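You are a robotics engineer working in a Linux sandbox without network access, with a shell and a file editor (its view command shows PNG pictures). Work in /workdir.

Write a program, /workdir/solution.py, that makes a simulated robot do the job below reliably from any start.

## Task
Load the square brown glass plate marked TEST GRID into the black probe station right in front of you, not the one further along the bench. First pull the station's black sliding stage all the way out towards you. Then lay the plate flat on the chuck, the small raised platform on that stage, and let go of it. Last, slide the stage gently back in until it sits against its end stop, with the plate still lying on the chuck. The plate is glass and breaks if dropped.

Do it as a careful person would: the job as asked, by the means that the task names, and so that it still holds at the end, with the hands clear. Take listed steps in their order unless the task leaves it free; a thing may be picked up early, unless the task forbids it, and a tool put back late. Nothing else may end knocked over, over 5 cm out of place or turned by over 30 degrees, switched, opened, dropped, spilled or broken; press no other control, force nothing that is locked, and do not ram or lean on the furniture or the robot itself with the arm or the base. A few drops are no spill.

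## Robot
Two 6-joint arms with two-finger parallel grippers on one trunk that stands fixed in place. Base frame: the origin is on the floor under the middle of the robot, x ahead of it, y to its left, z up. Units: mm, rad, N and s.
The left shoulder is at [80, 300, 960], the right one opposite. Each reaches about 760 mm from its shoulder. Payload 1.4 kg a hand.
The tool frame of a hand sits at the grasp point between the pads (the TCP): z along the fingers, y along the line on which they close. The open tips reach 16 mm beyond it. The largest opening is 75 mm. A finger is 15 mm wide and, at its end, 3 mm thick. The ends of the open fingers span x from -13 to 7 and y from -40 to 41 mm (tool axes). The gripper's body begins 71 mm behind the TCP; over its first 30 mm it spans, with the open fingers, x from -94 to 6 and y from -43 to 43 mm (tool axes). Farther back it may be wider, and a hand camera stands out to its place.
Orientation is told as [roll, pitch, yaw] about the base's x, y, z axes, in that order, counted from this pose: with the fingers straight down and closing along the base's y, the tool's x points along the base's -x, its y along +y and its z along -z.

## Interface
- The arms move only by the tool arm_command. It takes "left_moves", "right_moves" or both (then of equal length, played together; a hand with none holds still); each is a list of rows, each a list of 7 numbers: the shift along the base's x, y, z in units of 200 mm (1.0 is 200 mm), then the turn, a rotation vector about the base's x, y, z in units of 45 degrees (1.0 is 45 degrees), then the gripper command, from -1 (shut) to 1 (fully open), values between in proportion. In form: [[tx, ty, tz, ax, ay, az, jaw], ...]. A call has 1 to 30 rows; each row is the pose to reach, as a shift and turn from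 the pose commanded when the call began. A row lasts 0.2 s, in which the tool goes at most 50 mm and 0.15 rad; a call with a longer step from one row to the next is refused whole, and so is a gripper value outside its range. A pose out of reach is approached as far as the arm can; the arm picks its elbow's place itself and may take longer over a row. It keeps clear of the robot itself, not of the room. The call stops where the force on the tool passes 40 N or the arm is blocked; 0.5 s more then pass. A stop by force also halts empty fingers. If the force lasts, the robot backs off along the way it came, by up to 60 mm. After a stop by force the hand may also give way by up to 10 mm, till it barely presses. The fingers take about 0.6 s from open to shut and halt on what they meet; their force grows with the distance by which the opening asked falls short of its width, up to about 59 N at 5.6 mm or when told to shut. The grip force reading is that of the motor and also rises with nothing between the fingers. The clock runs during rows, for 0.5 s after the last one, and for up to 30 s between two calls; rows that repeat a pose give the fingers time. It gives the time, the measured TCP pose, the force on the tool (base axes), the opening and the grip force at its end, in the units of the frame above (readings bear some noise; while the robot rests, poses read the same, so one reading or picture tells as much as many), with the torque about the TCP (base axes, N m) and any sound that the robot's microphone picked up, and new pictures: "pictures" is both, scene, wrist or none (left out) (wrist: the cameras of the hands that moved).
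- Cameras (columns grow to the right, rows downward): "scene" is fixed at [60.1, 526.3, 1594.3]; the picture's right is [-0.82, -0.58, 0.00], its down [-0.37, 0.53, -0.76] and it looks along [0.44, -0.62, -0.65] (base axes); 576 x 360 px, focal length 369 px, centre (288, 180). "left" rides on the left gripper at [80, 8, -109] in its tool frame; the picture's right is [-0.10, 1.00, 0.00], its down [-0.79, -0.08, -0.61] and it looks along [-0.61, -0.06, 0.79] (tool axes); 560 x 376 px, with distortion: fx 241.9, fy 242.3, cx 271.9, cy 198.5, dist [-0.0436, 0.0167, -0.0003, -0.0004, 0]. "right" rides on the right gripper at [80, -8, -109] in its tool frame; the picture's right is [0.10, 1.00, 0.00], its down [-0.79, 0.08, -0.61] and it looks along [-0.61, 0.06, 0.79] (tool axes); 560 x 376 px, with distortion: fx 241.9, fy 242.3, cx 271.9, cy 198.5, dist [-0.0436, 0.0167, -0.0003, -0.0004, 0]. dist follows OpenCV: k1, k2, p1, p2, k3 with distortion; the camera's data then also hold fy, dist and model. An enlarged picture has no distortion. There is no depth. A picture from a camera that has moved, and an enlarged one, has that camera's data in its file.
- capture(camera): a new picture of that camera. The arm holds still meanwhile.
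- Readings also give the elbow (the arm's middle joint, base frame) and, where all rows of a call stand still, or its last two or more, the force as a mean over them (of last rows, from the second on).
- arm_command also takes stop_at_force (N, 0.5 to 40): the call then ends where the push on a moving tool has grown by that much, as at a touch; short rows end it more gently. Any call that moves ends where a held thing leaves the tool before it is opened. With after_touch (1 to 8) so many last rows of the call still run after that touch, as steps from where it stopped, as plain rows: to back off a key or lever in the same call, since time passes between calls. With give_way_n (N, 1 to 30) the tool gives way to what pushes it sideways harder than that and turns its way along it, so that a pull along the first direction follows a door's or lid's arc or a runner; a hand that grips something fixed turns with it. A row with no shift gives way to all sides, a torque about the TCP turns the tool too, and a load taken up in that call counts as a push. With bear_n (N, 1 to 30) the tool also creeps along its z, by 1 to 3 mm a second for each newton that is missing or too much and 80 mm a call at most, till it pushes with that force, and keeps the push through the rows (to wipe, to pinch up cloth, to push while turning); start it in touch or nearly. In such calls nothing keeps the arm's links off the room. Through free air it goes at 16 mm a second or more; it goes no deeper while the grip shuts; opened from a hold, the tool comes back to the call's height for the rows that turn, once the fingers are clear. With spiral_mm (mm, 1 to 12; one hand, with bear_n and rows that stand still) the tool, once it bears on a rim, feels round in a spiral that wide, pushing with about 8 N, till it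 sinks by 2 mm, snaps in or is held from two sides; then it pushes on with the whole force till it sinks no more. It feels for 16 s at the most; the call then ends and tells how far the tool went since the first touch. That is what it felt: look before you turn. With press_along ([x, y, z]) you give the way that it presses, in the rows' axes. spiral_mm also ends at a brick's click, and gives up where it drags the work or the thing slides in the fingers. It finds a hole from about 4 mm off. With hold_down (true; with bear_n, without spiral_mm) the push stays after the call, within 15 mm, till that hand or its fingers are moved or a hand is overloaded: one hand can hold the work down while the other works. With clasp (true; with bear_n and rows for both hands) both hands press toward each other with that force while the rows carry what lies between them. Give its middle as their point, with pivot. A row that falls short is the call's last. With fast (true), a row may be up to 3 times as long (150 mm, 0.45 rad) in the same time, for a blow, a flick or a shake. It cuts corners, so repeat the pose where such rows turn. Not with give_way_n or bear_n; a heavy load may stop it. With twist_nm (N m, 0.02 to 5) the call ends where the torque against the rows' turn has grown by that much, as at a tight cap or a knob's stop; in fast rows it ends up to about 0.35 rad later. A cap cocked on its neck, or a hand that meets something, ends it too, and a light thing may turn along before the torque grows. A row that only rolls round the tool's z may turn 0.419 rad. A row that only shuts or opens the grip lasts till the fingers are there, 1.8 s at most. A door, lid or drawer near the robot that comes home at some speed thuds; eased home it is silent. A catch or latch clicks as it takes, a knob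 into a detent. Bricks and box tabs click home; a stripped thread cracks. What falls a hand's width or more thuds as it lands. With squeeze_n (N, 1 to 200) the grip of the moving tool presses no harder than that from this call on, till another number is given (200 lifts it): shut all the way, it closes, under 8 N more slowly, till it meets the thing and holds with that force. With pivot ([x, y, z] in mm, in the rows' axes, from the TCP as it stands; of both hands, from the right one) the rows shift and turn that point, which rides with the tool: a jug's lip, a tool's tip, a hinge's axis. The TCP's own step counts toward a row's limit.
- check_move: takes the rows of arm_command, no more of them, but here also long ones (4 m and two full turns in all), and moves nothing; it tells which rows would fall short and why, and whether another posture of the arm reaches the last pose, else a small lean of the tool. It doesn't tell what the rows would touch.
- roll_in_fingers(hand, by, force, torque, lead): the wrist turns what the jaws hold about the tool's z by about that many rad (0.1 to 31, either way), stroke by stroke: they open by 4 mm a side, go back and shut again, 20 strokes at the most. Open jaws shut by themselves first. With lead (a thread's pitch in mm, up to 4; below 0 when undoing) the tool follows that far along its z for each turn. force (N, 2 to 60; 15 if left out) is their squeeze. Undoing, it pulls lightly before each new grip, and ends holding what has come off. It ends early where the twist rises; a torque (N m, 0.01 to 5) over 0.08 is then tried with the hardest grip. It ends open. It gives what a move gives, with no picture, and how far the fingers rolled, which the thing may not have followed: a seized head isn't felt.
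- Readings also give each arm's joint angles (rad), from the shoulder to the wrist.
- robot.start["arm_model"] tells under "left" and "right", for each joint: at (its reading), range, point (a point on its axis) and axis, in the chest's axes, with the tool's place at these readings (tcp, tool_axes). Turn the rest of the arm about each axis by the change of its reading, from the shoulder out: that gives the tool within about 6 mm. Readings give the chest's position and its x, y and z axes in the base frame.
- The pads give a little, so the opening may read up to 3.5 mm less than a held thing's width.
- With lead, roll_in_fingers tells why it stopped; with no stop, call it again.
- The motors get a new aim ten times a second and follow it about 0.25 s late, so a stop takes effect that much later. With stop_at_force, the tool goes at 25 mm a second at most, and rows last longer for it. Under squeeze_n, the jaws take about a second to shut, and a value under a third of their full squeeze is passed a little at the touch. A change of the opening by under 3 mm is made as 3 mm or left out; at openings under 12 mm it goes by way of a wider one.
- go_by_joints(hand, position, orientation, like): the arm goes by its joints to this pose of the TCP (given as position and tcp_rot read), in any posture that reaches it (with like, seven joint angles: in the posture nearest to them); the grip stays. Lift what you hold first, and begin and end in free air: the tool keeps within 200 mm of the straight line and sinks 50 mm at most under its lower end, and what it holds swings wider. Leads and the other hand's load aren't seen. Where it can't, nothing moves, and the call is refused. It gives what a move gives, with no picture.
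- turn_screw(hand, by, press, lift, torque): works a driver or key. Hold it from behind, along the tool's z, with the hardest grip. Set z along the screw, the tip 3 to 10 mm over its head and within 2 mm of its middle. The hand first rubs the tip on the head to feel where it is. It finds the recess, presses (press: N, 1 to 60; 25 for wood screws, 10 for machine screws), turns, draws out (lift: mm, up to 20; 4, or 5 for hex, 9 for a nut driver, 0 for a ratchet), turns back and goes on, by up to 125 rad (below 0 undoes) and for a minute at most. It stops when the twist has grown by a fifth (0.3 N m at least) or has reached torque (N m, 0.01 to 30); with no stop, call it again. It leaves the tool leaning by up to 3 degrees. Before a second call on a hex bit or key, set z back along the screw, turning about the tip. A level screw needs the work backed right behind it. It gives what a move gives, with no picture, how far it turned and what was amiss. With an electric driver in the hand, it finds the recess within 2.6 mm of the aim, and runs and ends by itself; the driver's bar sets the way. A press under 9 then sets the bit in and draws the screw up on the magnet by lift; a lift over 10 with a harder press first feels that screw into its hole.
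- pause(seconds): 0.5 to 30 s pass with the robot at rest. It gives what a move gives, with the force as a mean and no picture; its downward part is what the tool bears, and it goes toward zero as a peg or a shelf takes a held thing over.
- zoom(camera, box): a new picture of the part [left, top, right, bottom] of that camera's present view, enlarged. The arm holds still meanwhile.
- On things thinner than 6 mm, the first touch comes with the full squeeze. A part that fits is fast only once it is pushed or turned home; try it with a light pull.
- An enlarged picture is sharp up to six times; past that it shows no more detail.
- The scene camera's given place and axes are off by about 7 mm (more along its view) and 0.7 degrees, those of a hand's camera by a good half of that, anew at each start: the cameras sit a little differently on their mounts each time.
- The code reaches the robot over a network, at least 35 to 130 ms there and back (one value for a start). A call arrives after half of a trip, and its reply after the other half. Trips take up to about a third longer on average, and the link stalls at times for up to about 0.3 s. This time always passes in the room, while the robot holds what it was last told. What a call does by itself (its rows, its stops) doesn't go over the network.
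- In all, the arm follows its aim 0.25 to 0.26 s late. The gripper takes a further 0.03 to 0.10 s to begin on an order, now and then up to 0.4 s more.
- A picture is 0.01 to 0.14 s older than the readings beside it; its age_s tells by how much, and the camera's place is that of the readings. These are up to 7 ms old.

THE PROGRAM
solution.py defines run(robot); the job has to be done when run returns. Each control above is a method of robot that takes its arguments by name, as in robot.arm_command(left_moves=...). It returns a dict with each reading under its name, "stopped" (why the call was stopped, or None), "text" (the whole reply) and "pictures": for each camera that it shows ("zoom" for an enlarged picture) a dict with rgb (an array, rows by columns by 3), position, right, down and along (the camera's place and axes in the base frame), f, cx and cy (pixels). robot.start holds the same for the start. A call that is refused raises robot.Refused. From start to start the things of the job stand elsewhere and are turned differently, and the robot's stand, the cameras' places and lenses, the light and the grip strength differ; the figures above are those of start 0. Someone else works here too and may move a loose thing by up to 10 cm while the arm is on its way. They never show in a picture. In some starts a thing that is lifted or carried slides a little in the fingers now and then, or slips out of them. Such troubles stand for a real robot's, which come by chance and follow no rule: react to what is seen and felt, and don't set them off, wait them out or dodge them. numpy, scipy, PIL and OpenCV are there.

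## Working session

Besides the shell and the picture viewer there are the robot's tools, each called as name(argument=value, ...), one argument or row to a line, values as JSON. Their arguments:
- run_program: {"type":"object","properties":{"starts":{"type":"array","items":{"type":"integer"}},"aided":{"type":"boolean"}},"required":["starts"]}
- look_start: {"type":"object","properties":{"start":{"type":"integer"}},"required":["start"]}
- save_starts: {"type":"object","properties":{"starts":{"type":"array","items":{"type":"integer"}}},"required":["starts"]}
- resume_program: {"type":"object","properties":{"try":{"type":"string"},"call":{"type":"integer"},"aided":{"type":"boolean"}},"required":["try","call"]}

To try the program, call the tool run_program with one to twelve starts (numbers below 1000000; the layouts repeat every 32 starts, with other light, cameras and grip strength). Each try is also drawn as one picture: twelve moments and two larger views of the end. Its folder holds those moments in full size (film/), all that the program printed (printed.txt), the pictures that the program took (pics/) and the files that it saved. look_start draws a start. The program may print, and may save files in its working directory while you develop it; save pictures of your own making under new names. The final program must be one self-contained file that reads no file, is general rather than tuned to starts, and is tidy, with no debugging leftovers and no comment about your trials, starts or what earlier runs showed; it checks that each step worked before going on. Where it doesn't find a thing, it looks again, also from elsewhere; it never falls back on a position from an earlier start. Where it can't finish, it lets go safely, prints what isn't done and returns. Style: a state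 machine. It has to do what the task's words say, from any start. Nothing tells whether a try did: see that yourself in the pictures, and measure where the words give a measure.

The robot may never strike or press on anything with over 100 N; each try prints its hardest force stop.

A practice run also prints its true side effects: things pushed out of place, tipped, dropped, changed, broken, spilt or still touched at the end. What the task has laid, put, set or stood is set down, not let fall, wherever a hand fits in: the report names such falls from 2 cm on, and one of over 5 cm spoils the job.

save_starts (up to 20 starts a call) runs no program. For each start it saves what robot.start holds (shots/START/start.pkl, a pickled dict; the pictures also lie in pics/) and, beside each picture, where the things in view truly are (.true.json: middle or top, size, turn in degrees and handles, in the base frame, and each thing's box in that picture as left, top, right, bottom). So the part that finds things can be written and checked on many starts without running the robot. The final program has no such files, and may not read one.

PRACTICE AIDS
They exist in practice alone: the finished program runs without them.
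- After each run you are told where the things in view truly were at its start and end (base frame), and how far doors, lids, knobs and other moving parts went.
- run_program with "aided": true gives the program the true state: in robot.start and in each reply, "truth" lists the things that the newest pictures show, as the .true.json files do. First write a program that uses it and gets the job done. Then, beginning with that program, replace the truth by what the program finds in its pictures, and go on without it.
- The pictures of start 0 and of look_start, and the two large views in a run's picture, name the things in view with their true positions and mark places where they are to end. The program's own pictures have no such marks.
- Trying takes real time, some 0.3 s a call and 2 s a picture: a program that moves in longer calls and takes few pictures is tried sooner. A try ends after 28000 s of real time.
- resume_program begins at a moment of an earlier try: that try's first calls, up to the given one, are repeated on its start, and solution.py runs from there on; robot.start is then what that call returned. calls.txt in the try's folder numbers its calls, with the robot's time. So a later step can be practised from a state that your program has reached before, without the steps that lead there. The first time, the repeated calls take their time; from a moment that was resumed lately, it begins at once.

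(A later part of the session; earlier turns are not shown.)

run_program(
  starts=[55,56,57,58,59,60,61,62,63],
)

```text
start 55: the program ran to its end; ended at 194 s after 152 calls; force stops 0; side effects: none; picture: runs/027_start55/film.png
truly, at the start (base frame, mm): probe station 2 stage middle [759.0, 90.0, 1009.0], slid to 0.0 (shut 0.0, open 190.0); photomask middle [551.0, -208.0, 901.0], turned -59.0 degrees; probe station 2 chuck top [760.0, 90.0, 1105.0], turned -90.0 degrees; breakdown tester lead middle [511.0, 267.0, 918.0]; ohmmeter lead middle [528.0, 298.0, 981.0]; breakdown tester range knob middle [563.0, 400.0, 947.0], turned to 0.0 degrees (shut 0.0, open 180.0); breakdown tester run button middle [570.0, 448.0, 952.0], slid to -0.0 (shut 0.0, open 4.0); ohmmeter range knob middle [568.0, 400.0, 1047.0], turned to 0.0 degrees (shut 0.0, open 180.0); ohmmeter run button middle [575.0, 448.0, 1052.0], slid to -0.0 (shut 0.0, open 4.0); probe station 2 ring light switch middle [557.0, -37.0, 977.0], turned to -0.0 degrees (shut 0.0, open 50.0); breakdown tester middle [710.0, 460.0, 950.0], turned -90.0 degrees; ohmmeter middle [715.0, 460.0, 1050.0], turned -90.0 degrees; computer mouse middle [570.0, -690.0, 919.0], turned -10.0 degrees
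truly, at the end (base frame, mm): probe station 2 stage middle [759.0, 90.0, 1009.0], slid to -0.0 (shut 0.0, open 190.0); photomask middle [760.0, 88.0, 1106.0], turned -87.0 degrees; probe station 2 chuck top [760.0, 90.0, 1105.0], turned -90.0 degrees; ohmmeter lead middle [528.0, 298.0, 981.0]; probe station 2 vacuum switch middle [557.0, 215.0, 977.0], turned to -0.0 degrees (shut 0.0, open 50.0); breakdown tester lead middle [511.0, 267.0, 918.0]; ohmmeter range knob middle [568.0, 400.0, 1047.0], turned to 0.0 degrees (shut 0.0, open 180.0); computer mouse middle [570.0, -690.0, 919.0], turned -10.0 degrees; probe station 2 ring light switch middle [557.0, -37.0, 977.0], turned to -0.0 degrees (shut 0.0, open 50.0); ohmmeter run button middle [575.0, 448.0, 1052.0], slid to -0.0 (shut 0.0, open 4.0); breakdown tester range knob middle [563.0, 400.0, 947.0], turned to 0.0 degrees (shut 0.0, open 180.0); capacitance meter power switch middle [562.0, -783.0, 944.0], turned to -0.0 degrees (shut 0.0, open 50.0); breakdown tester run button middle [570.0, 448.0, 952.0], slid to -0.0 (shut 0.0, open 4.0); computer monitor middle [770.0, -415.0, 1133.0], turned -90.0 degrees
truly, parts that move: probe station 2 stage slides from 0 (shut) to 190 (open) mm: 0 at the start, 0 to 190 on the way, -0 at the end; breakdown tester range knob turns from 0 (shut) to 180 (open) degrees: 0 at the start, 0 to 0 on the way, 0 at the end; breakdown tester run button slides from 0 (shut) to 4 (open) mm: -0 at the start, -0 to -0 on the way, -0 at the end; ohmmeter range knob turns from 0 (shut) to 180 (open) degrees: 0 at the start, 0 to 0 on the way, 0 at the end; ohmmeter run button slides from 0 (shut) to 4 (open) mm: -0 at the start, -0 to -0 on the way, -0 at the end; probe station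 2 ring light switch turns from 0 (shut) to 50 (open) degrees: -0 at the start, -0 to -0 on the way, -0 at the end; probe station 2 vacuum switch turns from 0 (shut) to 50 (open) degrees: -0 at the start, -0 to -0 on the way, -0 at the end; probe station 2 probe lift lever turns from 0 (shut) to 36 (open) degrees: 36 at the start, 36 to 36 on the way, 36 at the end
Done.

start 56: the program ran to its end; ended at 202 s after 153 calls; force stops 0; side effects: none; picture: runs/027_start56/film.png
truly, at the start (base frame, mm): probe station 2 stage middle [759.0, -10.0, 1009.0], slid to 0.0 (shut 0.0, open 190.0); photomask middle [555.0, -385.0, 901.0], turned 20.0 degrees; probe station 2 chuck top [760.0, -10.0, 1105.0], turned -90.0 degrees; breakdown tester lead middle [511.0, 167.0, 918.0]; breakdown tester range knob middle [563.0, 300.0, 947.0], turned to 0.0 degrees (shut 0.0, open 180.0); ohmmeter lead middle [528.0, 198.0, 981.0]; ohmmeter range knob middle [568.0, 300.0, 1047.0], turned to 0.0 degrees (shut 0.0, open 180.0); breakdown tester power switch middle [562.0, 492.0, 944.0], turned to -0.0 degrees (shut 0.0, open 50.0); breakdown tester middle [710.0, 360.0, 950.0], turned -90.0 degrees; ohmmeter middle [715.0, 360.0, 1050.0], turned -90.0 degrees; lab stool middle [570.0, -180.0, 333.0], turned -110.0 degrees
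truly, at the end (base frame, mm): probe station 2 stage middle [759.0, -10.0, 1009.0], slid to 0.0 (shut 0.0, open 190.0); photomask middle [759.0, -9.0, 1106.0], turned 5.0 degrees; probe station 2 chuck top [760.0, -10.0, 1105.0], turned -90.0 degrees; ohmmeter lead middle [528.0, 198.0, 981.0]; ohmmeter range knob middle [568.0, 300.0, 1047.0], turned to 0.0 degrees (shut 0.0, open 180.0); breakdown tester lead middle [511.0, 167.0, 918.0]; probe station 2 vacuum switch middle [557.0, 115.0, 977.0], turned to -0.0 degrees (shut 0.0, open 50.0); breakdown tester range knob middle [563.0, 300.0, 947.0], turned to 0.0 degrees (shut 0.0, open 180.0); computer mouse middle [570.0, -790.0, 919.0], turned -10.0 degrees; computer monitor middle [770.0, -515.0, 1133.0], turned -90.0 degrees; ohmmeter middle [715.0, 360.0, 1050.0], turned -90.0 degrees; probe station 2 ring light switch middle [557.0, -137.0, 977.0], turned to -0.0 degrees (shut 0.0, open 50.0); source meter power switch middle [567.0, -883.0, 1056.0], turned to 50.0 degrees (shut 0.0, open 50.0)
truly, parts that move: probe station 2 stage slides from 0 (shut) to 190 (open) mm: 0 at the start, 0 to 190 on the way, 0 at the end; breakdown tester range knob turns from 0 (shut) to 180 (open) degrees: 0 at the start, 0 to 0 on the way, 0 at the end; ohmmeter range knob turns from 0 (shut) to 180 (open) degrees: 0 at the start, 0 to 0 on the way, 0 at the end; breakdown tester power switch turns from 0 (shut) to 50 (open) degrees: -0 at the start, -0 to -0 on the way, -0 at the end; probe station 2 ring light switch turns from 0 (shut) to 50 (open) degrees: -0 at the start, -0 to -0 on the way, -0 at the end; probe station 2 vacuum switch turns from 0 (shut) to 50 (open) degrees: -0 at the start, -0 to -0 on the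 way, -0 at the end; probe station 2 probe lift lever turns from 0 (shut) to 36 (open) degrees: 36 at the start, 36 to 36 on the way, 36 at the end; source meter power switch turns from 0 (shut) to 50 (open) degrees: 50 at the start, 50 to 50 on the way, 50 at the end
Done.

start 57: the program ran to its end; ended at 244 s after 198 calls; force stops 0; side effects: none; picture: runs/027_start57/film.png
truly, at the start (base frame, mm): probe station 2 stage middle [759.0, 40.0, 1009.0], slid to 0.0 (shut 0.0, open 190.0); photomask middle [563.0, -311.0, 901.0], turned 75.0 degrees; probe station 2 chuck top [760.0, 40.0, 1105.0], turned -90.0 degrees; breakdown tester lead middle [511.0, 217.0, 918.0]; breakdown tester range knob middle [563.0, 350.0, 947.0], turned to 0.0 degrees (shut 0.0, open 180.0); breakdown tester run button middle [570.0, 398.0, 952.0], slid to -0.0 (shut 0.0, open 4.0); ohmmeter range knob middle [568.0, 350.0, 1047.0], turned to 0.0 degrees (shut 0.0, open 180.0); ohmmeter run button middle [575.0, 398.0, 1052.0], slid to -0.0 (shut 0.0, open 4.0); probe station 2 ring light switch middle [557.0, -87.0, 977.0], turned to -0.0 degrees (shut 0.0, open 50.0); breakdown tester power switch middle [562.0, 542.0, 944.0], turned to -0.0 degrees (shut 0.0, open 50.0); ohmmeter power switch middle [567.0, 542.0, 1044.0], turned to -0.0 degrees (shut 0.0, open 50.0); breakdown tester middle [710.0, 410.0, 950.0], turned -90.0 degrees; ohmmeter middle [715.0, 410.0, 1050.0], turned -90.0 degrees; lab stool middle [570.0, -130.0, 333.0], turned -110.0 degrees
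truly, at the end (base frame, mm): probe station 2 stage middle [759.0, 40.0, 1009.0], slid to 0.0 (shut 0.0, open 190.0); photomask middle [760.0, 38.0, 1106.0], turned 95.0 degrees; probe station 2 chuck top [760.0, 40.0, 1105.0], turned -90.0 degrees; ohmmeter lead middle [528.0, 248.0, 981.0]; probe station 2 vacuum switch middle [557.0, 165.0, 977.0], turned to -0.0 degrees (shut 0.0, open 50.0); breakdown tester lead middle [511.0, 217.0, 918.0]; ohmmeter range knob middle [568.0, 350.0, 1047.0], turned to 0.0 degrees (shut 0.0, open 180.0); ohmmeter run button middle [575.0, 398.0, 1052.0], slid to -0.0 (shut 0.0, open 4.0); breakdown tester range knob middle [563.0, 350.0, 947.0], turned to 0.0 degrees (shut 0.0, open 180.0); breakdown tester run button middle [570.0, 398.0, 952.0], slid to -0.0 (shut 0.0, open 4.0); computer mouse middle [570.0, -740.0, 919.0], turned -10.0 degrees; source meter power switch middle [567.0, -833.0, 1056.0], turned to 50.0 degrees (shut 0.0, open 50.0); computer monitor middle [770.0, -465.0, 1133.0], turned -90.0 degrees; probe station 2 ring light switch middle [557.0, -87.0, 977.0], turned to -0.0 degrees (shut 0.0, open 50.0); capacitance meter power switch middle [562.0, -833.0, 944.0], turned to -0.0 degrees (shut 0.0, open 50.0); ohmmeter power switch middle [567.0, 542.0, 1044.0], turned to -0.0 degrees (shut 0.0, open 50.0)
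truly, parts that move: probe station 2 stage slides from 0 (shut) to 190 (open) mm: 0 at the start, 0 to 190 on the way, 0 at the end; breakdown tester range knob turns from 0 (shut) to 180 (open) degrees: 0 at the start, 0 to 0 on the way, 0 at the end; breakdown tester run button slides from 0 (shut) to 4 (open) mm: -0 at the start, -0 to -0 on the way, -0 at the end; ohmmeter range knob turns from 0 (shut) to 180 (open) degrees: 0 at the start, 0 to 0 on the way, 0 at the end; ohmmeter run button slides from 0 (shut) to 4 (open) mm: -0 at the start, -0 to -0 on the way, -0 at the end; probe station 2 ring light switch turns from 0 (shut) to 50 (open) degrees: -0 at the start, -0 to -0 on the way, -0 at the end; breakdown tester power switch turns from 0 (shut) to 50 (open) degrees: -0 at the start, -0 to -0 on the way, -0 at the end; ohmmeter power switch turns from 0 (shut) to 50 (open) degrees: -0 at the start, -0 to -0 on the way, -0 at the end
slide_plate: the plate is no longer where it was
Done.

start 58: the program ran to its end; ended at 186 s after 140 calls; force stops 0; side effects: none; picture: runs/027_start58/film.png
truly, at the start (base frame, mm): probe station 2 stage middle [809.0, 40.0, 1009.0], slid to 0.0 (shut 0.0, open 190.0); photomask middle [623.0, -300.0, 901.0], turned 27.0 degrees; probe station 2 chuck top [810.0, 40.0, 1105.0], turned -90.0 degrees; breakdown tester lead middle [561.0, 217.0, 918.0]; ohmmeter lead middle [578.0, 248.0, 981.0]; breakdown tester range knob middle [613.0, 350.0, 947.0], turned to 0.0 degrees (shut 0.0, open 180.0); probe station 2 vacuum switch middle [607.0, 165.0, 977.0], turned to -0.0 degrees (shut 0.0, open 50.0); ohmmeter range knob middle [618.0, 350.0, 1047.0], turned to 0.0 degrees (shut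 0.0, open 180.0); ohmmeter run button middle [625.0, 398.0, 1052.0], slid to -0.0 (shut 0.0, open 4.0); probe station 2 ring light switch middle [607.0, -87.0, 977.0], turned to -0.0 degrees (shut 0.0, open 50.0); breakdown tester power switch middle [612.0, 542.0, 944.0], turned to -0.0 degrees (shut 0.0, open 50.0); ohmmeter power switch middle [617.0, 542.0, 1044.0], turned to -0.0 degrees (shut 0.0, open 50.0); breakdown tester middle [760.0, 410.0, 950.0], turned -90.0 degrees; ohmmeter middle [765.0, 410.0, 1050.0], turned -90.0 degrees; lab stool middle [620.0, -130.0, 333.0], turned -110.0 degrees
truly, at the end (base frame, mm): probe station 2 stage middle [809.0, 40.0, 1009.0], slid to -0.0 (shut 0.0, open 190.0); photomask middle [809.0, 40.0, 1106.0], turned 5.0 degrees; probe station 2 chuck top [810.0, 40.0, 1105.0], turned -90.0 degrees; ohmmeter lead middle [578.0, 248.0, 981.0]; breakdown tester lead middle [561.0, 217.0, 918.0]; probe station 2 vacuum switch middle [607.0, 165.0, 977.0], turned to -0.0 degrees (shut 0.0, open 50.0); ohmmeter range knob middle [618.0, 350.0, 1047.0], turned to 0.0 degrees (shut 0.0, open 180.0); ohmmeter run button middle [625.0, 398.0, 1052.0], slid to -0.0 (shut 0.0, open 4.0); breakdown tester range knob middle [613.0, 350.0, 947.0], turned to 0.0 degrees (shut 0.0, open 180.0); computer mouse middle [620.0, -740.0, 919.0], turned -10.0 degrees; probe station 2 ring light switch middle [607.0, -87.0, 977.0], turned to -0.0 degrees (shut 0.0, open 50.0); capacitance meter power switch middle [612.0, -833.0, 944.0], turned to -0.0 degrees (shut 0.0, open 50.0); computer monitor middle [820.0, -465.0, 1133.0], turned -90.0 degrees; ohmmeter power switch middle [617.0, 542.0, 1044.0], turned to -0.0 degrees (shut 0.0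, open 50.0)
truly, parts that move: probe station 2 stage slides from 0 (shut) to 190 (open) mm: 0 at the start, 0 to 190 on the way, -0 at the end; breakdown tester range knob turns from 0 (shut) to 180 (open) degrees: 0 at the start, 0 to 0 on the way, 0 at the end; probe station 2 vacuum switch turns from 0 (shut) to 50 (open) degrees: -0 at the start, -0 to -0 on the way, -0 at the end; ohmmeter range knob turns from 0 (shut) to 180 (open) degrees: 0 at the start, 0 to 0 on the way, 0 at the end; ohmmeter run button slides from 0 (shut) to 4 (open) mm: -0 at the start, -0 to -0 on the way, -0 at the end; probe station 2 ring light switch turns from 0 (shut) to 50 (open) degrees: -0 at the start, -0 to -0 on the way, -0 at the end; breakdown tester power switch turns from 0 (shut) to 50 (open) degrees: -0 at the start, -0 to -0 on the way, -0 at the end; ohmmeter power switch turns from 0 (shut) to 50 (open) degrees: -0 at the start, -0 to -0 on the way, -0 at the end
Done.

start 59: the program ran to its end; ended at 216 s after 162 calls; force stops 0; side effects: none; picture: runs/027_start59/film.png
truly, at the start (base frame, mm): probe station 2 stage middle [759.0, 40.0, 1009.0], slid to 0.0 (shut 0.0, open 190.0); photomask middle [549.0, -315.0, 901.0], turned -151.0 degrees; probe station 2 chuck top [760.0, 40.0, 1105.0], turned -90.0 degrees; breakdown tester lead middle [511.0, 217.0, 918.0]; breakdown tester range knob middle [563.0, 350.0, 947.0], turned to 0.0 degrees (shut 0.0, open 180.0); breakdown tester run button middle [570.0, 398.0, 952.0], slid to -0.0 (shut 0.0, open 4.0); ohmmeter range knob middle [568.0, 350.0, 1047.0], turned to 0.0 degrees (shut 0.0, open 180.0); ohmmeter run button middle [575.0, 398.0, 1052.0], slid to -0.0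 (shut 0.0, open 4.0); probe station 2 ring light switch middle [557.0, -87.0, 977.0], turned to -0.0 degrees (shut 0.0, open 50.0); breakdown tester middle [710.0, 410.0, 950.0], turned -90.0 degrees; ohmmeter middle [715.0, 410.0, 1050.0], turned -90.0 degrees; lab stool middle [570.0, -130.0, 333.0], turned -110.0 degrees
truly, at the end (base frame, mm): probe station 2 stage middle [759.0, 40.0, 1009.0], slid to 0.0 (shut 0.0, open 190.0); photomask middle [758.0, 40.0, 1106.0], turned -175.0 degrees; probe station 2 chuck top [760.0, 40.0, 1105.0], turned -90.0 degrees; ohmmeter lead middle [528.0, 248.0, 981.0]; probe station 2 vacuum switch middle [557.0, 165.0, 977.0], turned to -0.0 degrees (shut 0.0, open 50.0); breakdown tester lead middle [511.0, 217.0, 918.0]; ohmmeter range knob middle [568.0, 350.0, 1047.0], turned to 0.0 degrees (shut 0.0, open 180.0); ohmmeter run button middle [575.0, 398.0, 1052.0], slid to -0.0 (shut 0.0, open 4.0); breakdown tester range knob middle [563.0, 350.0, 947.0], turned to 0.0 degrees (shut 0.0, open 180.0); breakdown tester run button middle [570.0, 398.0, 952.0], slid to -0.0 (shut 0.0, open 4.0); computer mouse middle [570.0, -740.0, 919.0], turned -10.0 degrees; probe station 2 ring light switch middle [557.0, -87.0, 977.0], turned to -0.0 degrees (shut 0.0, open 50.0); capacitance meter power switch middle [562.0, -833.0, 944.0], turned to -0.0 degrees (shut 0.0, open 50.0); computer monitor middle [770.0, -465.0, 1133.0], turned -90.0 degrees; ohmmeter middle [715.0, 410.0, 1050.0], turned -90.0 degrees
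truly, parts that move: probe station 2 stage slides from 0 (shut) to 190 (open) mm: 0 at the start, 0 to 190 on the way, 0 at the end; breakdown tester range knob turns from 0 (shut) to 180 (open) degrees: 0 at the start, 0 to 0 on the way, 0 at the end; breakdown tester run button slides from 0 (shut) to 4 (open) mm: -0 at the start, -0 to -0 on the way, -0 at the end; ohmmeter range knob turns from 0 (shut) to 180 (open) degrees: 0 at the start, 0 to 0 on the way, 0 at the end; ohmmeter run button slides from 0 (shut) to 4 (open) mm: -0 at the start, -0 to -0 on the way, -0 at the end; probe station 2 ring light switch turns from 0 (shut) to 50 (open) degrees: -0 at the start, -0 to -0 on the way, -0 at the end; probe station 2 vacuum switch turns from 0 (shut) to 50 (open) degrees: -0 at the start, -0 to -0 on the way, -0 at the end; probe station 2 probe lift lever turns from 0 (shut) to 36 (open) degrees: 36 at the start, 36 to 36 on the way, 36 at the end
slide_plate: the plate is no longer where it was
Done.

start 60: the program ran to its end; ended at 206 s after 159 calls; force stops 0; side effects: none; picture: runs/027_start60/film.png
truly, at the start (base frame, mm): probe station 2 stage middle [759.0, 40.0, 1009.0], slid to 0.0 (shut 0.0, open 190.0); photomask middle [540.0, -327.0, 901.0], turned 139.0 degrees; probe station 2 chuck top [760.0, 40.0, 1105.0], turned -90.0 degrees; breakdown tester lead middle [511.0, 217.0, 918.0]; breakdown tester range knob middle [563.0, 350.0, 947.0], turned to 0.0 degrees (shut 0.0, open 180.0); breakdown tester run button middle [570.0, 398.0, 952.0], slid to -0.0 (shut 0.0, open 4.0); probe station 2 vacuum switch middle [557.0, 165.0, 977.0], turned to -0.0 degrees (shut 0.0, open 50.0); ohmmeter range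 knob middle [568.0, 350.0, 1047.0], turned to 0.0 degrees (shut 0.0, open 180.0); ohmmeter run button middle [575.0, 398.0, 1052.0], slid to -0.0 (shut 0.0, open 4.0); probe station 2 ring light switch middle [557.0, -87.0, 977.0], turned to -0.0 degrees (shut 0.0, open 50.0); ohmmeter power switch middle [567.0, 542.0, 1044.0], turned to -0.0 degrees (shut 0.0, open 50.0); breakdown tester middle [710.0, 410.0, 950.0], turned -90.0 degrees; ohmmeter middle [715.0, 410.0, 1050.0], turned -90.0 degrees; lab stool middle [570.0, -130.0, 333.0], turned -110.0 degrees
truly, at the end (base frame, mm): probe station 2 stage middle [758.0, 40.0, 1009.0], slid to 0.9 (shut 0.0, open 190.0); photomask middle [759.0, 39.0, 1106.0], turned 98.0 degrees; probe station 2 chuck top [759.0, 40.0, 1105.0], turned -90.0 degrees; ohmmeter lead middle [528.0, 248.0, 981.0]; probe station 2 vacuum switch middle [557.0, 165.0, 977.0], turned to -0.0 degrees (shut 0.0, open 50.0); breakdown tester lead middle [511.0, 217.0, 918.0]; ohmmeter range knob middle [568.0, 350.0, 1047.0], turned to 0.0 degrees (shut 0.0, open 180.0); ohmmeter run button middle [575.0, 398.0, 1052.0], slid to -0.0 (shut 0.0, open 4.0); breakdown tester range knob middle [563.0, 350.0, 947.0], turned to 0.0 degrees (shut 0.0, open 180.0); breakdown tester run button middle [570.0, 398.0, 952.0], slid to -0.0 (shut 0.0, open 4.0); computer mouse middle [570.0, -740.0, 919.0], turned -10.0 degrees; probe station 2 ring light switch middle [557.0, -87.0, 977.0], turned to -0.0 degrees (shut 0.0, open 50.0); capacitance meter power switch middle [562.0, -833.0, 944.0], turned to -0.0 degrees (shut 0.0, open 50.0); computer monitor middle [770.0, -465.0, 1133.0], turned -90.0 degrees; ohmmeter power switch middle [567.0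, 542.0, 1044.0], turned to -0.0 degrees (shut 0.0, open 50.0); ohmmeter middle [715.0, 410.0, 1050.0], turned -90.0 degrees
truly, parts that move: probe station 2 stage slides from 0 (shut) to 190 (open) mm: 0 at the start, 0 to 190 on the way, 0.9 at the end; breakdown tester range knob turns from 0 (shut) to 180 (open) degrees: 0 at the start, 0 to 0 on the way, 0 at the end; breakdown tester run button slides from 0 (shut) to 4 (open) mm: -0 at the start, -0 to -0 on the way, -0 at the end; probe station 2 vacuum switch turns from 0 (shut) to 50 (open) degrees: -0 at the start, -0 to -0 on the way, -0 at the end; ohmmeter range knob turns from 0 (shut) to 180 (open) degrees: 0 at the start, 0 to 0 on the way, 0 at the end; ohmmeter run button slides from 0 (shut) to 4 (open) mm: -0 at the start, -0 to -0 on the way, -0 at the end; probe station 2 ring light switch turns from 0 (shut) to 50 (open) degrees: -0 at the start, -0 to -0 on the way, -0 at the end; ohmmeter power switch turns from 0 (shut) to 50 (open) degrees: -0 at the start, -0 to -0 on the way, -0 at the end
carry_plate: the left hand was stopped: left hand out of reach, approached as far as the arm can
carry_plate: the left hand was stopped: left hand out of reach, approached as far as the arm can
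Done.

start 61: the program ran to its end; ended at 224 s after 176 calls; force stops 0; side effects: none; picture: runs/027_start61/film.png
truly, at the start (base frame, mm): probe station 2 stage middle [759.0, 40.0, 1009.0], slid to 0.0 (shut 0.0, open 190.0); photomask middle [556.0, -319.0, 901.0], turned -101.0 degrees; probe station 2 chuck top [760.0, 40.0, 1105.0], turned -90.0 degrees; breakdown tester lead middle [511.0, 217.0, 918.0]; ohmmeter lead middle [528.0, 248.0, 981.0]; breakdown tester range knob middle [563.0, 350.0, 947.0], turned to 0.0 degrees (shut 0.0, open 180.0); breakdown tester run button middle [570.0, 398.0, 952.0], slid to -0.0 (shut 0.0, open 4.0); probe station 2 vacuum switch middle [557.0, 165.0, 977.0], turned to -0.0 degrees (shut 0.0, open 50.0); ohmmeter range knob middle [568.0, 350.0, 1047.0], turned to 0.0 degrees (shut 0.0, open 180.0); ohmmeter run button middle [575.0, 398.0, 1052.0], slid to -0.0 (shut 0.0, open 4.0); probe station 2 ring light switch middle [557.0, -87.0, 977.0], turned to -0.0 degrees (shut 0.0, open 50.0); ohmmeter power switch middle [567.0, 542.0, 1044.0], turned to -0.0 degrees (shut 0.0, open 50.0); breakdown tester middle [710.0, 410.0, 950.0], turned -90.0 degrees; ohmmeter middle [715.0, 410.0, 1050.0], turned -90.0 degrees; lab stool middle [570.0, -130.0, 333.0], turned -110.0 degrees
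truly, at the end (base frame, mm): probe station 2 stage middle [759.0, 40.0, 1009.0], slid to -0.0 (shut 0.0, open 190.0); photomask middle [758.0, 37.0, 1106.0], turned -84.0 degrees; probe station 2 chuck top [760.0, 40.0, 1105.0], turned -90.0 degrees; ohmmeter lead middle [528.0, 248.0, 981.0]; probe station 2 vacuum switch middle [557.0, 165.0, 977.0], turned to -0.0 degrees (shut 0.0, open 50.0); breakdown tester lead middle [511.0, 217.0, 918.0]; ohmmeter range knob middle [568.0, 350.0, 1047.0], turned to 0.0 degrees (shut 0.0, open 180.0); ohmmeter run button middle [575.0, 398.0, 1052.0], slid to -0.0 (shut 0.0, open 4.0); breakdown tester range knob middle [563.0, 350.0, 947.0], turned to 0.0 degrees (shut 0.0, open 180.0); breakdown tester run button middle [570.0, 398.0, 952.0], slid to -0.0 (shut 0.0, open 4.0); computer mouse middle [570.0, -740.0, 919.0], turned -10.0 degrees; source meter power switch middle [567.0, -833.0, 1056.0], turned to 50.0 degrees (shut 0.0, open 50.0); probe station 2 ring light switch middle [557.0, -87.0, 977.0], turned to -0.0 degrees (shut 0.0, open 50.0); computer monitor middle [770.0, -465.0, 1133.0], turned -90.0 degrees; capacitance meter power switch middle [562.0, -833.0, 944.0], turned to -0.0 degrees (shut 0.0, open 50.0); ohmmeter power switch middle [567.0, 542.0, 1044.0], turned to -0.0 degrees (shut 0.0, open 50.0)
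truly, parts that move: probe station 2 stage slides from 0 (shut) to 190 (open) mm: 0 at the start, 0 to 190 on the way, -0 at the end; breakdown tester range knob turns from 0 (shut) to 180 (open) degrees: 0 at the start, 0 to 0 on the way, 0 at the end; breakdown tester run button slides from 0 (shut) to 4 (open) mm: -0 at the start, -0 to -0 on the way, -0 at the end; probe station 2 vacuum switch turns from 0 (shut) to 50 (open) degrees: -0 at the start, -0 to -0 on the way, -0 at the end; ohmmeter range knob turns from 0 (shut) to 180 (open) degrees: 0 at the start, 0 to 0 on the way, 0 at the end; ohmmeter run button slides from 0 (shut) to 4 (open) mm: -0 at the start, -0 to -0 on the way, -0 at the end; probe station 2 ring light switch turns from 0 (shut) to 50 (open) degrees: -0 at the start, -0 to -0 on the way, -0 at the end; ohmmeter power switch turns from 0 (shut) to 50 (open) degrees: -0 at the start, -0 to -0 on the way, -0 at the end
Done.

start 62: the program ran to its end; ended at 188 s after 145 calls; force stops 0; side effects: none; picture: runs/027_start62/film.png
truly, at the start (base frame, mm): probe station 2 stage middle [759.0, 40.0, 1009.0], slid to 0.0 (shut 0.0, open 190.0); photomask middle [523.0, -353.0, 901.0], turned 28.0 degrees; probe station 2 chuck top [760.0, 40.0, 1105.0], turned -90.0 degrees; breakdown tester lead middle [511.0, 217.0, 918.0]; ohmmeter lead middle [530.0, 249.0, 976.0]; breakdown tester range knob middle [563.0, 350.0, 947.0], turned to 0.0 degrees (shut 0.0, open 180.0); ohmmeter range knob middle [568.0, 350.0, 1047.0], turned to 0.0 degrees (shut 0.0, open 180.0); probe station 2 ring light switch middle [557.0, -87.0, 977.0], turned to -0.0 degrees (shut 0.0, open 50.0); breakdown tester middle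 [710.0, 410.0, 950.0], turned -90.0 degrees; ohmmeter middle [715.0, 410.0, 1050.0], turned -90.0 degrees; lab stool middle [570.0, -130.0, 333.0], turned -110.0 degrees
truly, at the end (base frame, mm): probe station 2 stage middle [759.0, 40.0, 1009.0], slid to 0.1 (shut 0.0, open 190.0); photomask middle [759.0, 39.0, 1106.0], turned 5.0 degrees; probe station 2 chuck top [760.0, 40.0, 1105.0], turned -90.0 degrees; ohmmeter lead middle [528.0, 248.0, 981.0]; breakdown tester lead middle [511.0, 217.0, 918.0]; ohmmeter range knob middle [568.0, 350.0, 1047.0], turned to 0.0 degrees (shut 0.0, open 180.0); breakdown tester range knob middle [563.0, 350.0, 947.0], turned to 0.0 degrees (shut 0.0, open 180.0); computer mouse middle [570.0, -740.0, 919.0], turned -10.0 degrees; probe station 2 ring light switch middle [557.0, -87.0, 977.0], turned to -0.0 degrees (shut 0.0, open 50.0); capacitance meter power switch middle [562.0, -833.0, 944.0], turned to -0.0 degrees (shut 0.0, open 50.0); computer monitor middle [770.0, -465.0, 1133.0], turned -90.0 degrees; ohmmeter middle [715.0, 410.0, 1050.0], turned -90.0 degrees
truly, parts that move: probe station 2 stage slides from 0 (shut) to 190 (open) mm: 0 at the start, 0 to 190 on the way, 0.1 at the end; breakdown tester range knob turns from 0 (shut) to 180 (open) degrees: 0 at the start, 0 to 0 on the way, 0 at the end; ohmmeter range knob turns from 0 (shut) to 180 (open) degrees: 0 at the start, 0 to 0 on the way, 0 at the end; probe station 2 ring light switch turns from 0 (shut) to 50 (open) degrees: -0 at the start, -0 to -0 on the way, -0 at the end; probe station 2 vacuum switch turns from 0 (shut) to 50 (open) degrees: -0 at the start, -0 to -0 on the way, -0 at the end; probe station 2 probe lift lever turns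 from 0 (shut) to 36 (open) degrees: 36 at the start, 36 to 36 on the way, 36 at the end; source meter power switch turns from 0 (shut) to 50 (open) degrees: 50 at the start, 50 to 50 on the way, 50 at the end; capacitance meter power switch turns from 0 (shut) to 50 (open) degrees: -0 at the start, -0 to -0 on the way, -0 at the end
Done.

start 63: the program ran to its end; ended at 210 s after 167 calls; force stops 0; side effects: none; picture: runs/027_start63/film.png
truly, at the start (base frame, mm): probe station 2 stage middle [759.0, 90.0, 1009.0], slid to 0.0 (shut 0.0, open 190.0); photomask middle [565.0, -271.0, 901.0], turned 136.0 degrees; probe station 2 chuck top [760.0, 90.0, 1105.0], turned -90.0 degrees; breakdown tester lead middle [511.0, 267.0, 918.0]; ohmmeter lead middle [528.0, 298.0, 981.0]; breakdown tester range knob middle [563.0, 400.0, 947.0], turned to 0.0 degrees (shut 0.0, open 180.0); breakdown tester run button middle [570.0, 448.0, 952.0], slid to -0.0 (shut 0.0, open 4.0); ohmmeter range knob middle [568.0, 400.0, 1047.0], turned to 0.0 degrees (shut 0.0, open 180.0); breakdown tester power switch middle [562.0, 592.0, 944.0], turned to -0.0 degrees (shut 0.0, open 50.0); breakdown tester middle [710.0, 460.0, 950.0], turned -90.0 degrees; ohmmeter power switch middle [567.0, 592.0, 1044.0], turned to -0.0 degrees (shut 0.0, open 50.0); ohmmeter middle [715.0, 460.0, 1050.0], turned -90.0 degrees; computer mouse middle [570.0, -690.0, 919.0], turned -10.0 degrees
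truly, at the end (base frame, mm): probe station 2 stage middle [759.0, 90.0, 1009.0], slid to -0.0 (shut 0.0, open 190.0); photomask middle [758.0, 88.0, 1106.0], turned 100.0 degrees; probe station 2 chuck top [760.0, 90.0, 1105.0], turned -90.0 degrees; ohmmeter lead middle [528.0, 298.0, 981.0]; breakdown tester lead middle [511.0, 267.0, 918.0]; ohmmeter range knob middle [568.0, 400.0, 1047.0], turned to 0.0 degrees (shut 0.0, open 180.0); computer mouse middle [570.0, -690.0, 919.0], turned -10.0 degrees; breakdown tester range knob middle [563.0, 400.0, 947.0], turned to 0.0 degrees (shut 0.0, open 180.0); probe station 2 ring light switch middle [557.0, -37.0, 977.0], turned to -0.0 degrees (shut 0.0, open 50.0); capacitance meter power switch middle [562.0, -783.0, 944.0], turned to -0.0 degrees (shut 0.0, open 50.0); computer monitor middle [770.0, -415.0, 1133.0], turned -90.0 degrees
truly, parts that move: probe station 2 stage slides from 0 (shut) to 190 (open) mm: 0 at the start, 0 to 190 on the way, -0 at the end; breakdown tester range knob turns from 0 (shut) to 180 (open) degrees: 0 at the start, 0 to 0 on the way, 0 at the end; breakdown tester run button slides from 0 (shut) to 4 (open) mm: -0 at the start, -0 to -0 on the way, -0 at the end; ohmmeter range knob turns from 0 (shut) to 180 (open) degrees: 0 at the start, 0 to 0 on the way, 0 at the end; breakdown tester power switch turns from 0 (shut) to 50 (open) degrees: -0 at the start, -0 to -0 on the way, -0 at the end; ohmmeter power switch turns from 0 (shut) to 50 (open) degrees: -0 at the start, -0 to -0 on the way, -0 at the end; probe station 2 vacuum switch turns from 0 (shut) to 50 (open) degrees: -0 at the start, -0 to -0 on the way, -0 at the end; probe station 2 ring light switch turns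 from 0 (shut) to 50 (open) degrees: -0 at the start, -0 to -0 on the way, -0 at the end
slide_plate: the plate is no longer where it was
Done.
```

```bash
cd /workdir; sed -n '/== done take_plate/,/== done carry_plate/p' runs/027_start60/notes.txt | cut -c1-150; grep errors runs/027_start60/notes.txt;  sed -n '/== done check_laid/,/== done push_stage/p' runs/027_start60/notes.txt | tail -19 | cut -c1-140; echo; sed -n '/== done check_laid/,/== done push_stage/p' runs/026_start37/notes.txt | tail -13 | cut -c1-140
```

```text
== done take_plate t128 out 190.0 [0. 0. 2.]
    . l 3 t129 [ 403.7 -265.1  927.6] lag [ 1.2  1.1 22.2] [-1.6 -0.7  0.1] F [ 0.  -2.1 -2.9] gap 1.6 56.7 
    . l 1 t130 [ 403.  -263.4  943.3] lag [ 2.1  0.5 17.8] [-1.6 -0.5 -0.1] F [-1.5  5.3 -0.8] gap 1.6 57.0 
  ! play Trouble('the left hand was stopped: left hand out of reach, approached as far as the arm can')
  ! carry_plate Trouble('the left hand was stopped: left hand out of reach, approached as far as the arm can')
== done recover t131 out 190.0 [0. 0. 2.]
    . l 3 t133 [ 341.  -265.4  965. ] lag [-0.5 -0.2 -2.5] [ 0.8  0.1 -0. ] F [  2.6 -13.9  -4.5] gap 1.6 57.6 
  ! play Trouble('the left hand was stopped: left hand out of reach, approached as far as the arm can')
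  ! carry_plate Trouble('the left hand was stopped: left hand out of reach, approached as far as the arm can')
== done recover t134 out 190.0 [0. 0. 2.]
    . l 3 t135 [ 332.5 -264.8  997.7] lag [-0.3  0.9  4.9] [-0.5  0.  -0.1] F [  3.1 -12.   -4.1] gap 1.6 57.2 
    . l 26 t141 [ 323.4   96.5 1178.4] lag [ 1.2  2.1 -8.6] [ 0.5 -1.6 -0. ] F [ 0.  -1.2  2.1] gap 1.6 57.3 
    . r 21 t146 [ 400.3  -51.9 1331.4] lag [-0.3  1.9 -1.4] [-0.6  0.2  0.6] F [-3.2 -4.2 -8.5] gap 75.0 0.1 
  chuck right v32 [ 564.2   40.1 1107.9] yaw 0.3 tilt [0. 0.] 
    . l 10 t149 [ 501.3   89.3 1171.7] lag [3.8 0.7 2.6] [ 0.3 -3.2  0. ] F [-4.2  2.1 -2.7] gap 1.6 57.4 
== done carry_plate t149 out 190.0 [0. 0. 2.]
errors left [ 2.4 -1.  11. ] [-0.2  0.3  0.2 -1.3  1.2 -0.3  3.3 -1.6 -1.3]
errors right [ 1.   1.6 -4.7] [-0.1 -0.  -0.   0.6 -0.5  0.3  0.6  0.9 -0.3]
errors scene [ 2.8 -0.7 -7.1] [ 0.8 -0.3 -0.3]
    . l 2 t180 [457.8  61.2 999.4] lag [  5.8  -2.1 -12.5] [ 1.3 -0.2 -1. ] F [-5.4  5.1 -0.3] gap 44.6 0.1 
    . l 3 t182 [ 460.2   59.7 1002.5] lag [  3.6  -0.7 -15.7] [ 1.6  0.7 -0.8] F [-1.9  0.4  0.5] gap 9.9 57.0 
    . l 20 t186 [ 633.1   62.  1000.5] lag [  8.6  -1.8 -13.5] [ 1.3 -0.4 -1.3] F [-9.5  5.3 -0.4] gap 9.9 57.1 
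    . l 2 t188 [ 636.2   62.5 1000.5] lag [  9.   -2.3 -13.6] [ 1.3 -0.5 -1.4] F [-7.8  4.7 -0.1] gap 9.9 57.5 
    . l 2 t188 [ 640.3   62.4 1000.3] lag [  8.4  -2.1 -13.4] [ 1.3 -0.5 -1.4] F [-8.9  3.9 -0.5] gap 9.9 57.0 
    . l 2 t190 [ 642.7   62.3 1000.4] lag [  9.5  -2.1 -13.4] [ 1.3 -0.5 -1.4] F [-8.6  5.  -0.5] gap 9.9 57.0 
    . l 2 t190 [ 646.7   62.3 1000.6] lag [  9.   -2.  -13.7] [ 1.3 -0.5 -1.4] F [-8.9  4.1 -0.6] gap 9.9 57.4 
    . l 2 t192 [ 649.7   62.5 1000.4] lag [  9.4  -2.1 -13.5] [ 1.2 -0.6 -1.3] F [-9.5  5.1 -0.4] gap 9.9 56.9 
    . l 2 t192 [ 650.7   62.5 1000.1] lag [ 11.8  -2.1 -13.1] [ 1.1 -1.1 -1.5] F [-12.6   5.8  -0.4] gap 9.9 57.1 
    . l 2 t194 [651.   62.5 999.9] lag [ 14.9  -2.1 -12.7] [ 1.  -1.7 -1.5] F [-14.7   5.4  -1.1] gap 9.9 56.9 
  creep True {'step': 3.5, 'stall': 4.0, 'free': 11.1, 'most': 29.1}
    . l 4 t195 [ 649.1   61.9 1001.8] lag [5.6 0.7 0.3] [ 0.2 -1.2  0.2] F [-5.2  2.6 -2.8] gap 9.9 57.2 
    . l 3 t196 [ 650.8   61.6 1008.5] lag [ 4.2  1.  -6.4] [ 0.6 -0.7 -0.3] F [-3.   2.7 -1.8] gap 45.0 0.1 
    . l 1 t197 [ 649.6   63.2 1000.6] lag [ 2.2  1.2 -5.1] [ 1.1 -1.  -0.9] F [ 9.1 -6.4  1.8] gap 45.0 0.0 
    . l 1 t198 [ 642.9   65.1 1005.5] lag [ 2.   0.6 -5.7] [ 1.1 -0.5 -1. ] F [11.2 -6.9  2.1] gap 45.0 0.1 
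    . l 1 t199 [ 637.2   66.8 1009.2] lag [ 0.6 -0.  -6. ] [ 1.1 -0.2 -0.9] F [ 5.7 -4.1  0.8] gap 45.0 0.0 
    . l 2 t200 [ 627.8   69.  1017. ] lag [-1.4 -0.4 -8.1] [ 1.2 -0.1 -0.7] F [ 7.1 -3.4  0.5] gap 45.0 0.0 
    . l 7 t202 [ 509.5   95.7 1099.2] lag [ -1.    1.1 -13.7] [ 1.3  0.3 -0.3] F [ 4.8 -3.   1.5] gap 45.0 0.1 
== done push_stage t202 out -0.8 [ 1.4 -0.5  1.2]

    . l 2 t206 [ 695.9   11.7 1003.3] lag [ 2.7 -2.3 -4.4] [ 1.7 -0.5 -1.5] F [-5.6  1.6 -0.1] gap 9.9 52.7 
    . l 2 t207 [ 698.1   11.3 1003.1] lag [ 4.  -1.9 -4.1] [ 1.7 -0.5 -1.5] F [-10.9   5.4   0.2] gap 9.9 52.7 
    . l 2 t208 [ 700.   11. 1003.] lag [ 5.4 -1.5 -3.9] [ 1.6 -0.9 -1.4] F [-17.4  10.   -0.4] gap 9.9 53.1 
    . l 2 t209 [ 702.1    9.9 1003.3] lag [ 6.8 -0.3 -4.2] [ 1.5 -1.3 -1.5] F [-17.8   8.3   0.9] gap 9.9 53.6 
  creep True {'step': 3.5, 'stall': 4.0, 'free': 8.7, 'most': 26.7}
    . l 2 t210 [ 703.7    9.1 1007.2] lag [ 2.5  0.7 -1.8] [ 0.5  0.2 -0.1] F [-13.1   7.9  -4. ] gap 9.9 53.1 
    . l 3 t211 [ 705.3    8.  1003.4] lag [0.7 1.9 2. ] [ 0.1 -0.1 -0.1] F [ 5.9 -4.   2.4] gap 44.9 0.0 
    . l 1 t212 [697.7  12.7 986.4] lag [ 0.6  0.4 21. ] [-1.2 -2.4 -0.2] F [ 15.1 -10.5   1.6] gap 44.9 0.0 
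    . l 2 t213 [ 695.3   12.9 1004.3] lag [-1.6 -0.5 24.2] [-1.2 -2.7 -0.1] F [ 15.5 -10.4   0.6] gap 44.9 0.2 
    . l 1 t214 [ 687.7   13.3 1024.4] lag [-2.5 -0.6 10.1] [-0.3 -1.   0.3] F [12.7 -7.1  2. ] gap 44.9 0.0 
    . l 2 t215 [ 674.9   14.8 1015.6] lag [-1.9  0.6 10.4] [-0.7 -0.9  0.1] F [10.3 -6.6  0.7] gap 44.9 0.0 
    . l 7 t217 [ 555.    44.2 1067.1] lag [-4.   0.7  6.5] [-0.7 -0.4  0.4] F [ 6.  -4.3  1.5] gap 44.9 0.1 
== done push_stage t217 out -6.1 [0.5 0.7 2.2]
```

```bash
cd /workdir; awk '$2>127 && $2<136' runs/027_start60/calls.txt; cat src/a_geom.py > solution.py; cat >> solution.py <<'EOF'
def run(robot):
    s = robot.start
    print({k: s[k] for k in ('left_position','left_tcp_rot','left_joint angles','left_elbow','right_elbow','right_position')})
    for d in ((-70,0,0),(-70,0,15),(-70,0,30),(-70,0,60),(-70,30,0),(-70,30,30),(-70,-20,0),(-50,0,0)):
        for yaw in (0,-15):
            r = robot.check_move(left_moves=[[v/200 for v in d]+[0,0,yaw/45,-1]])
            print(d, yaw, r['text'][:130])
EOF
```

```text
99 127.7 s arm_command
100 128.9 s arm_command
101 130.0 s arm_command
102 131.4 s arm_command
103 132.6 s arm_command
104 133.5 s arm_command
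105 134.8 s arm_command
```

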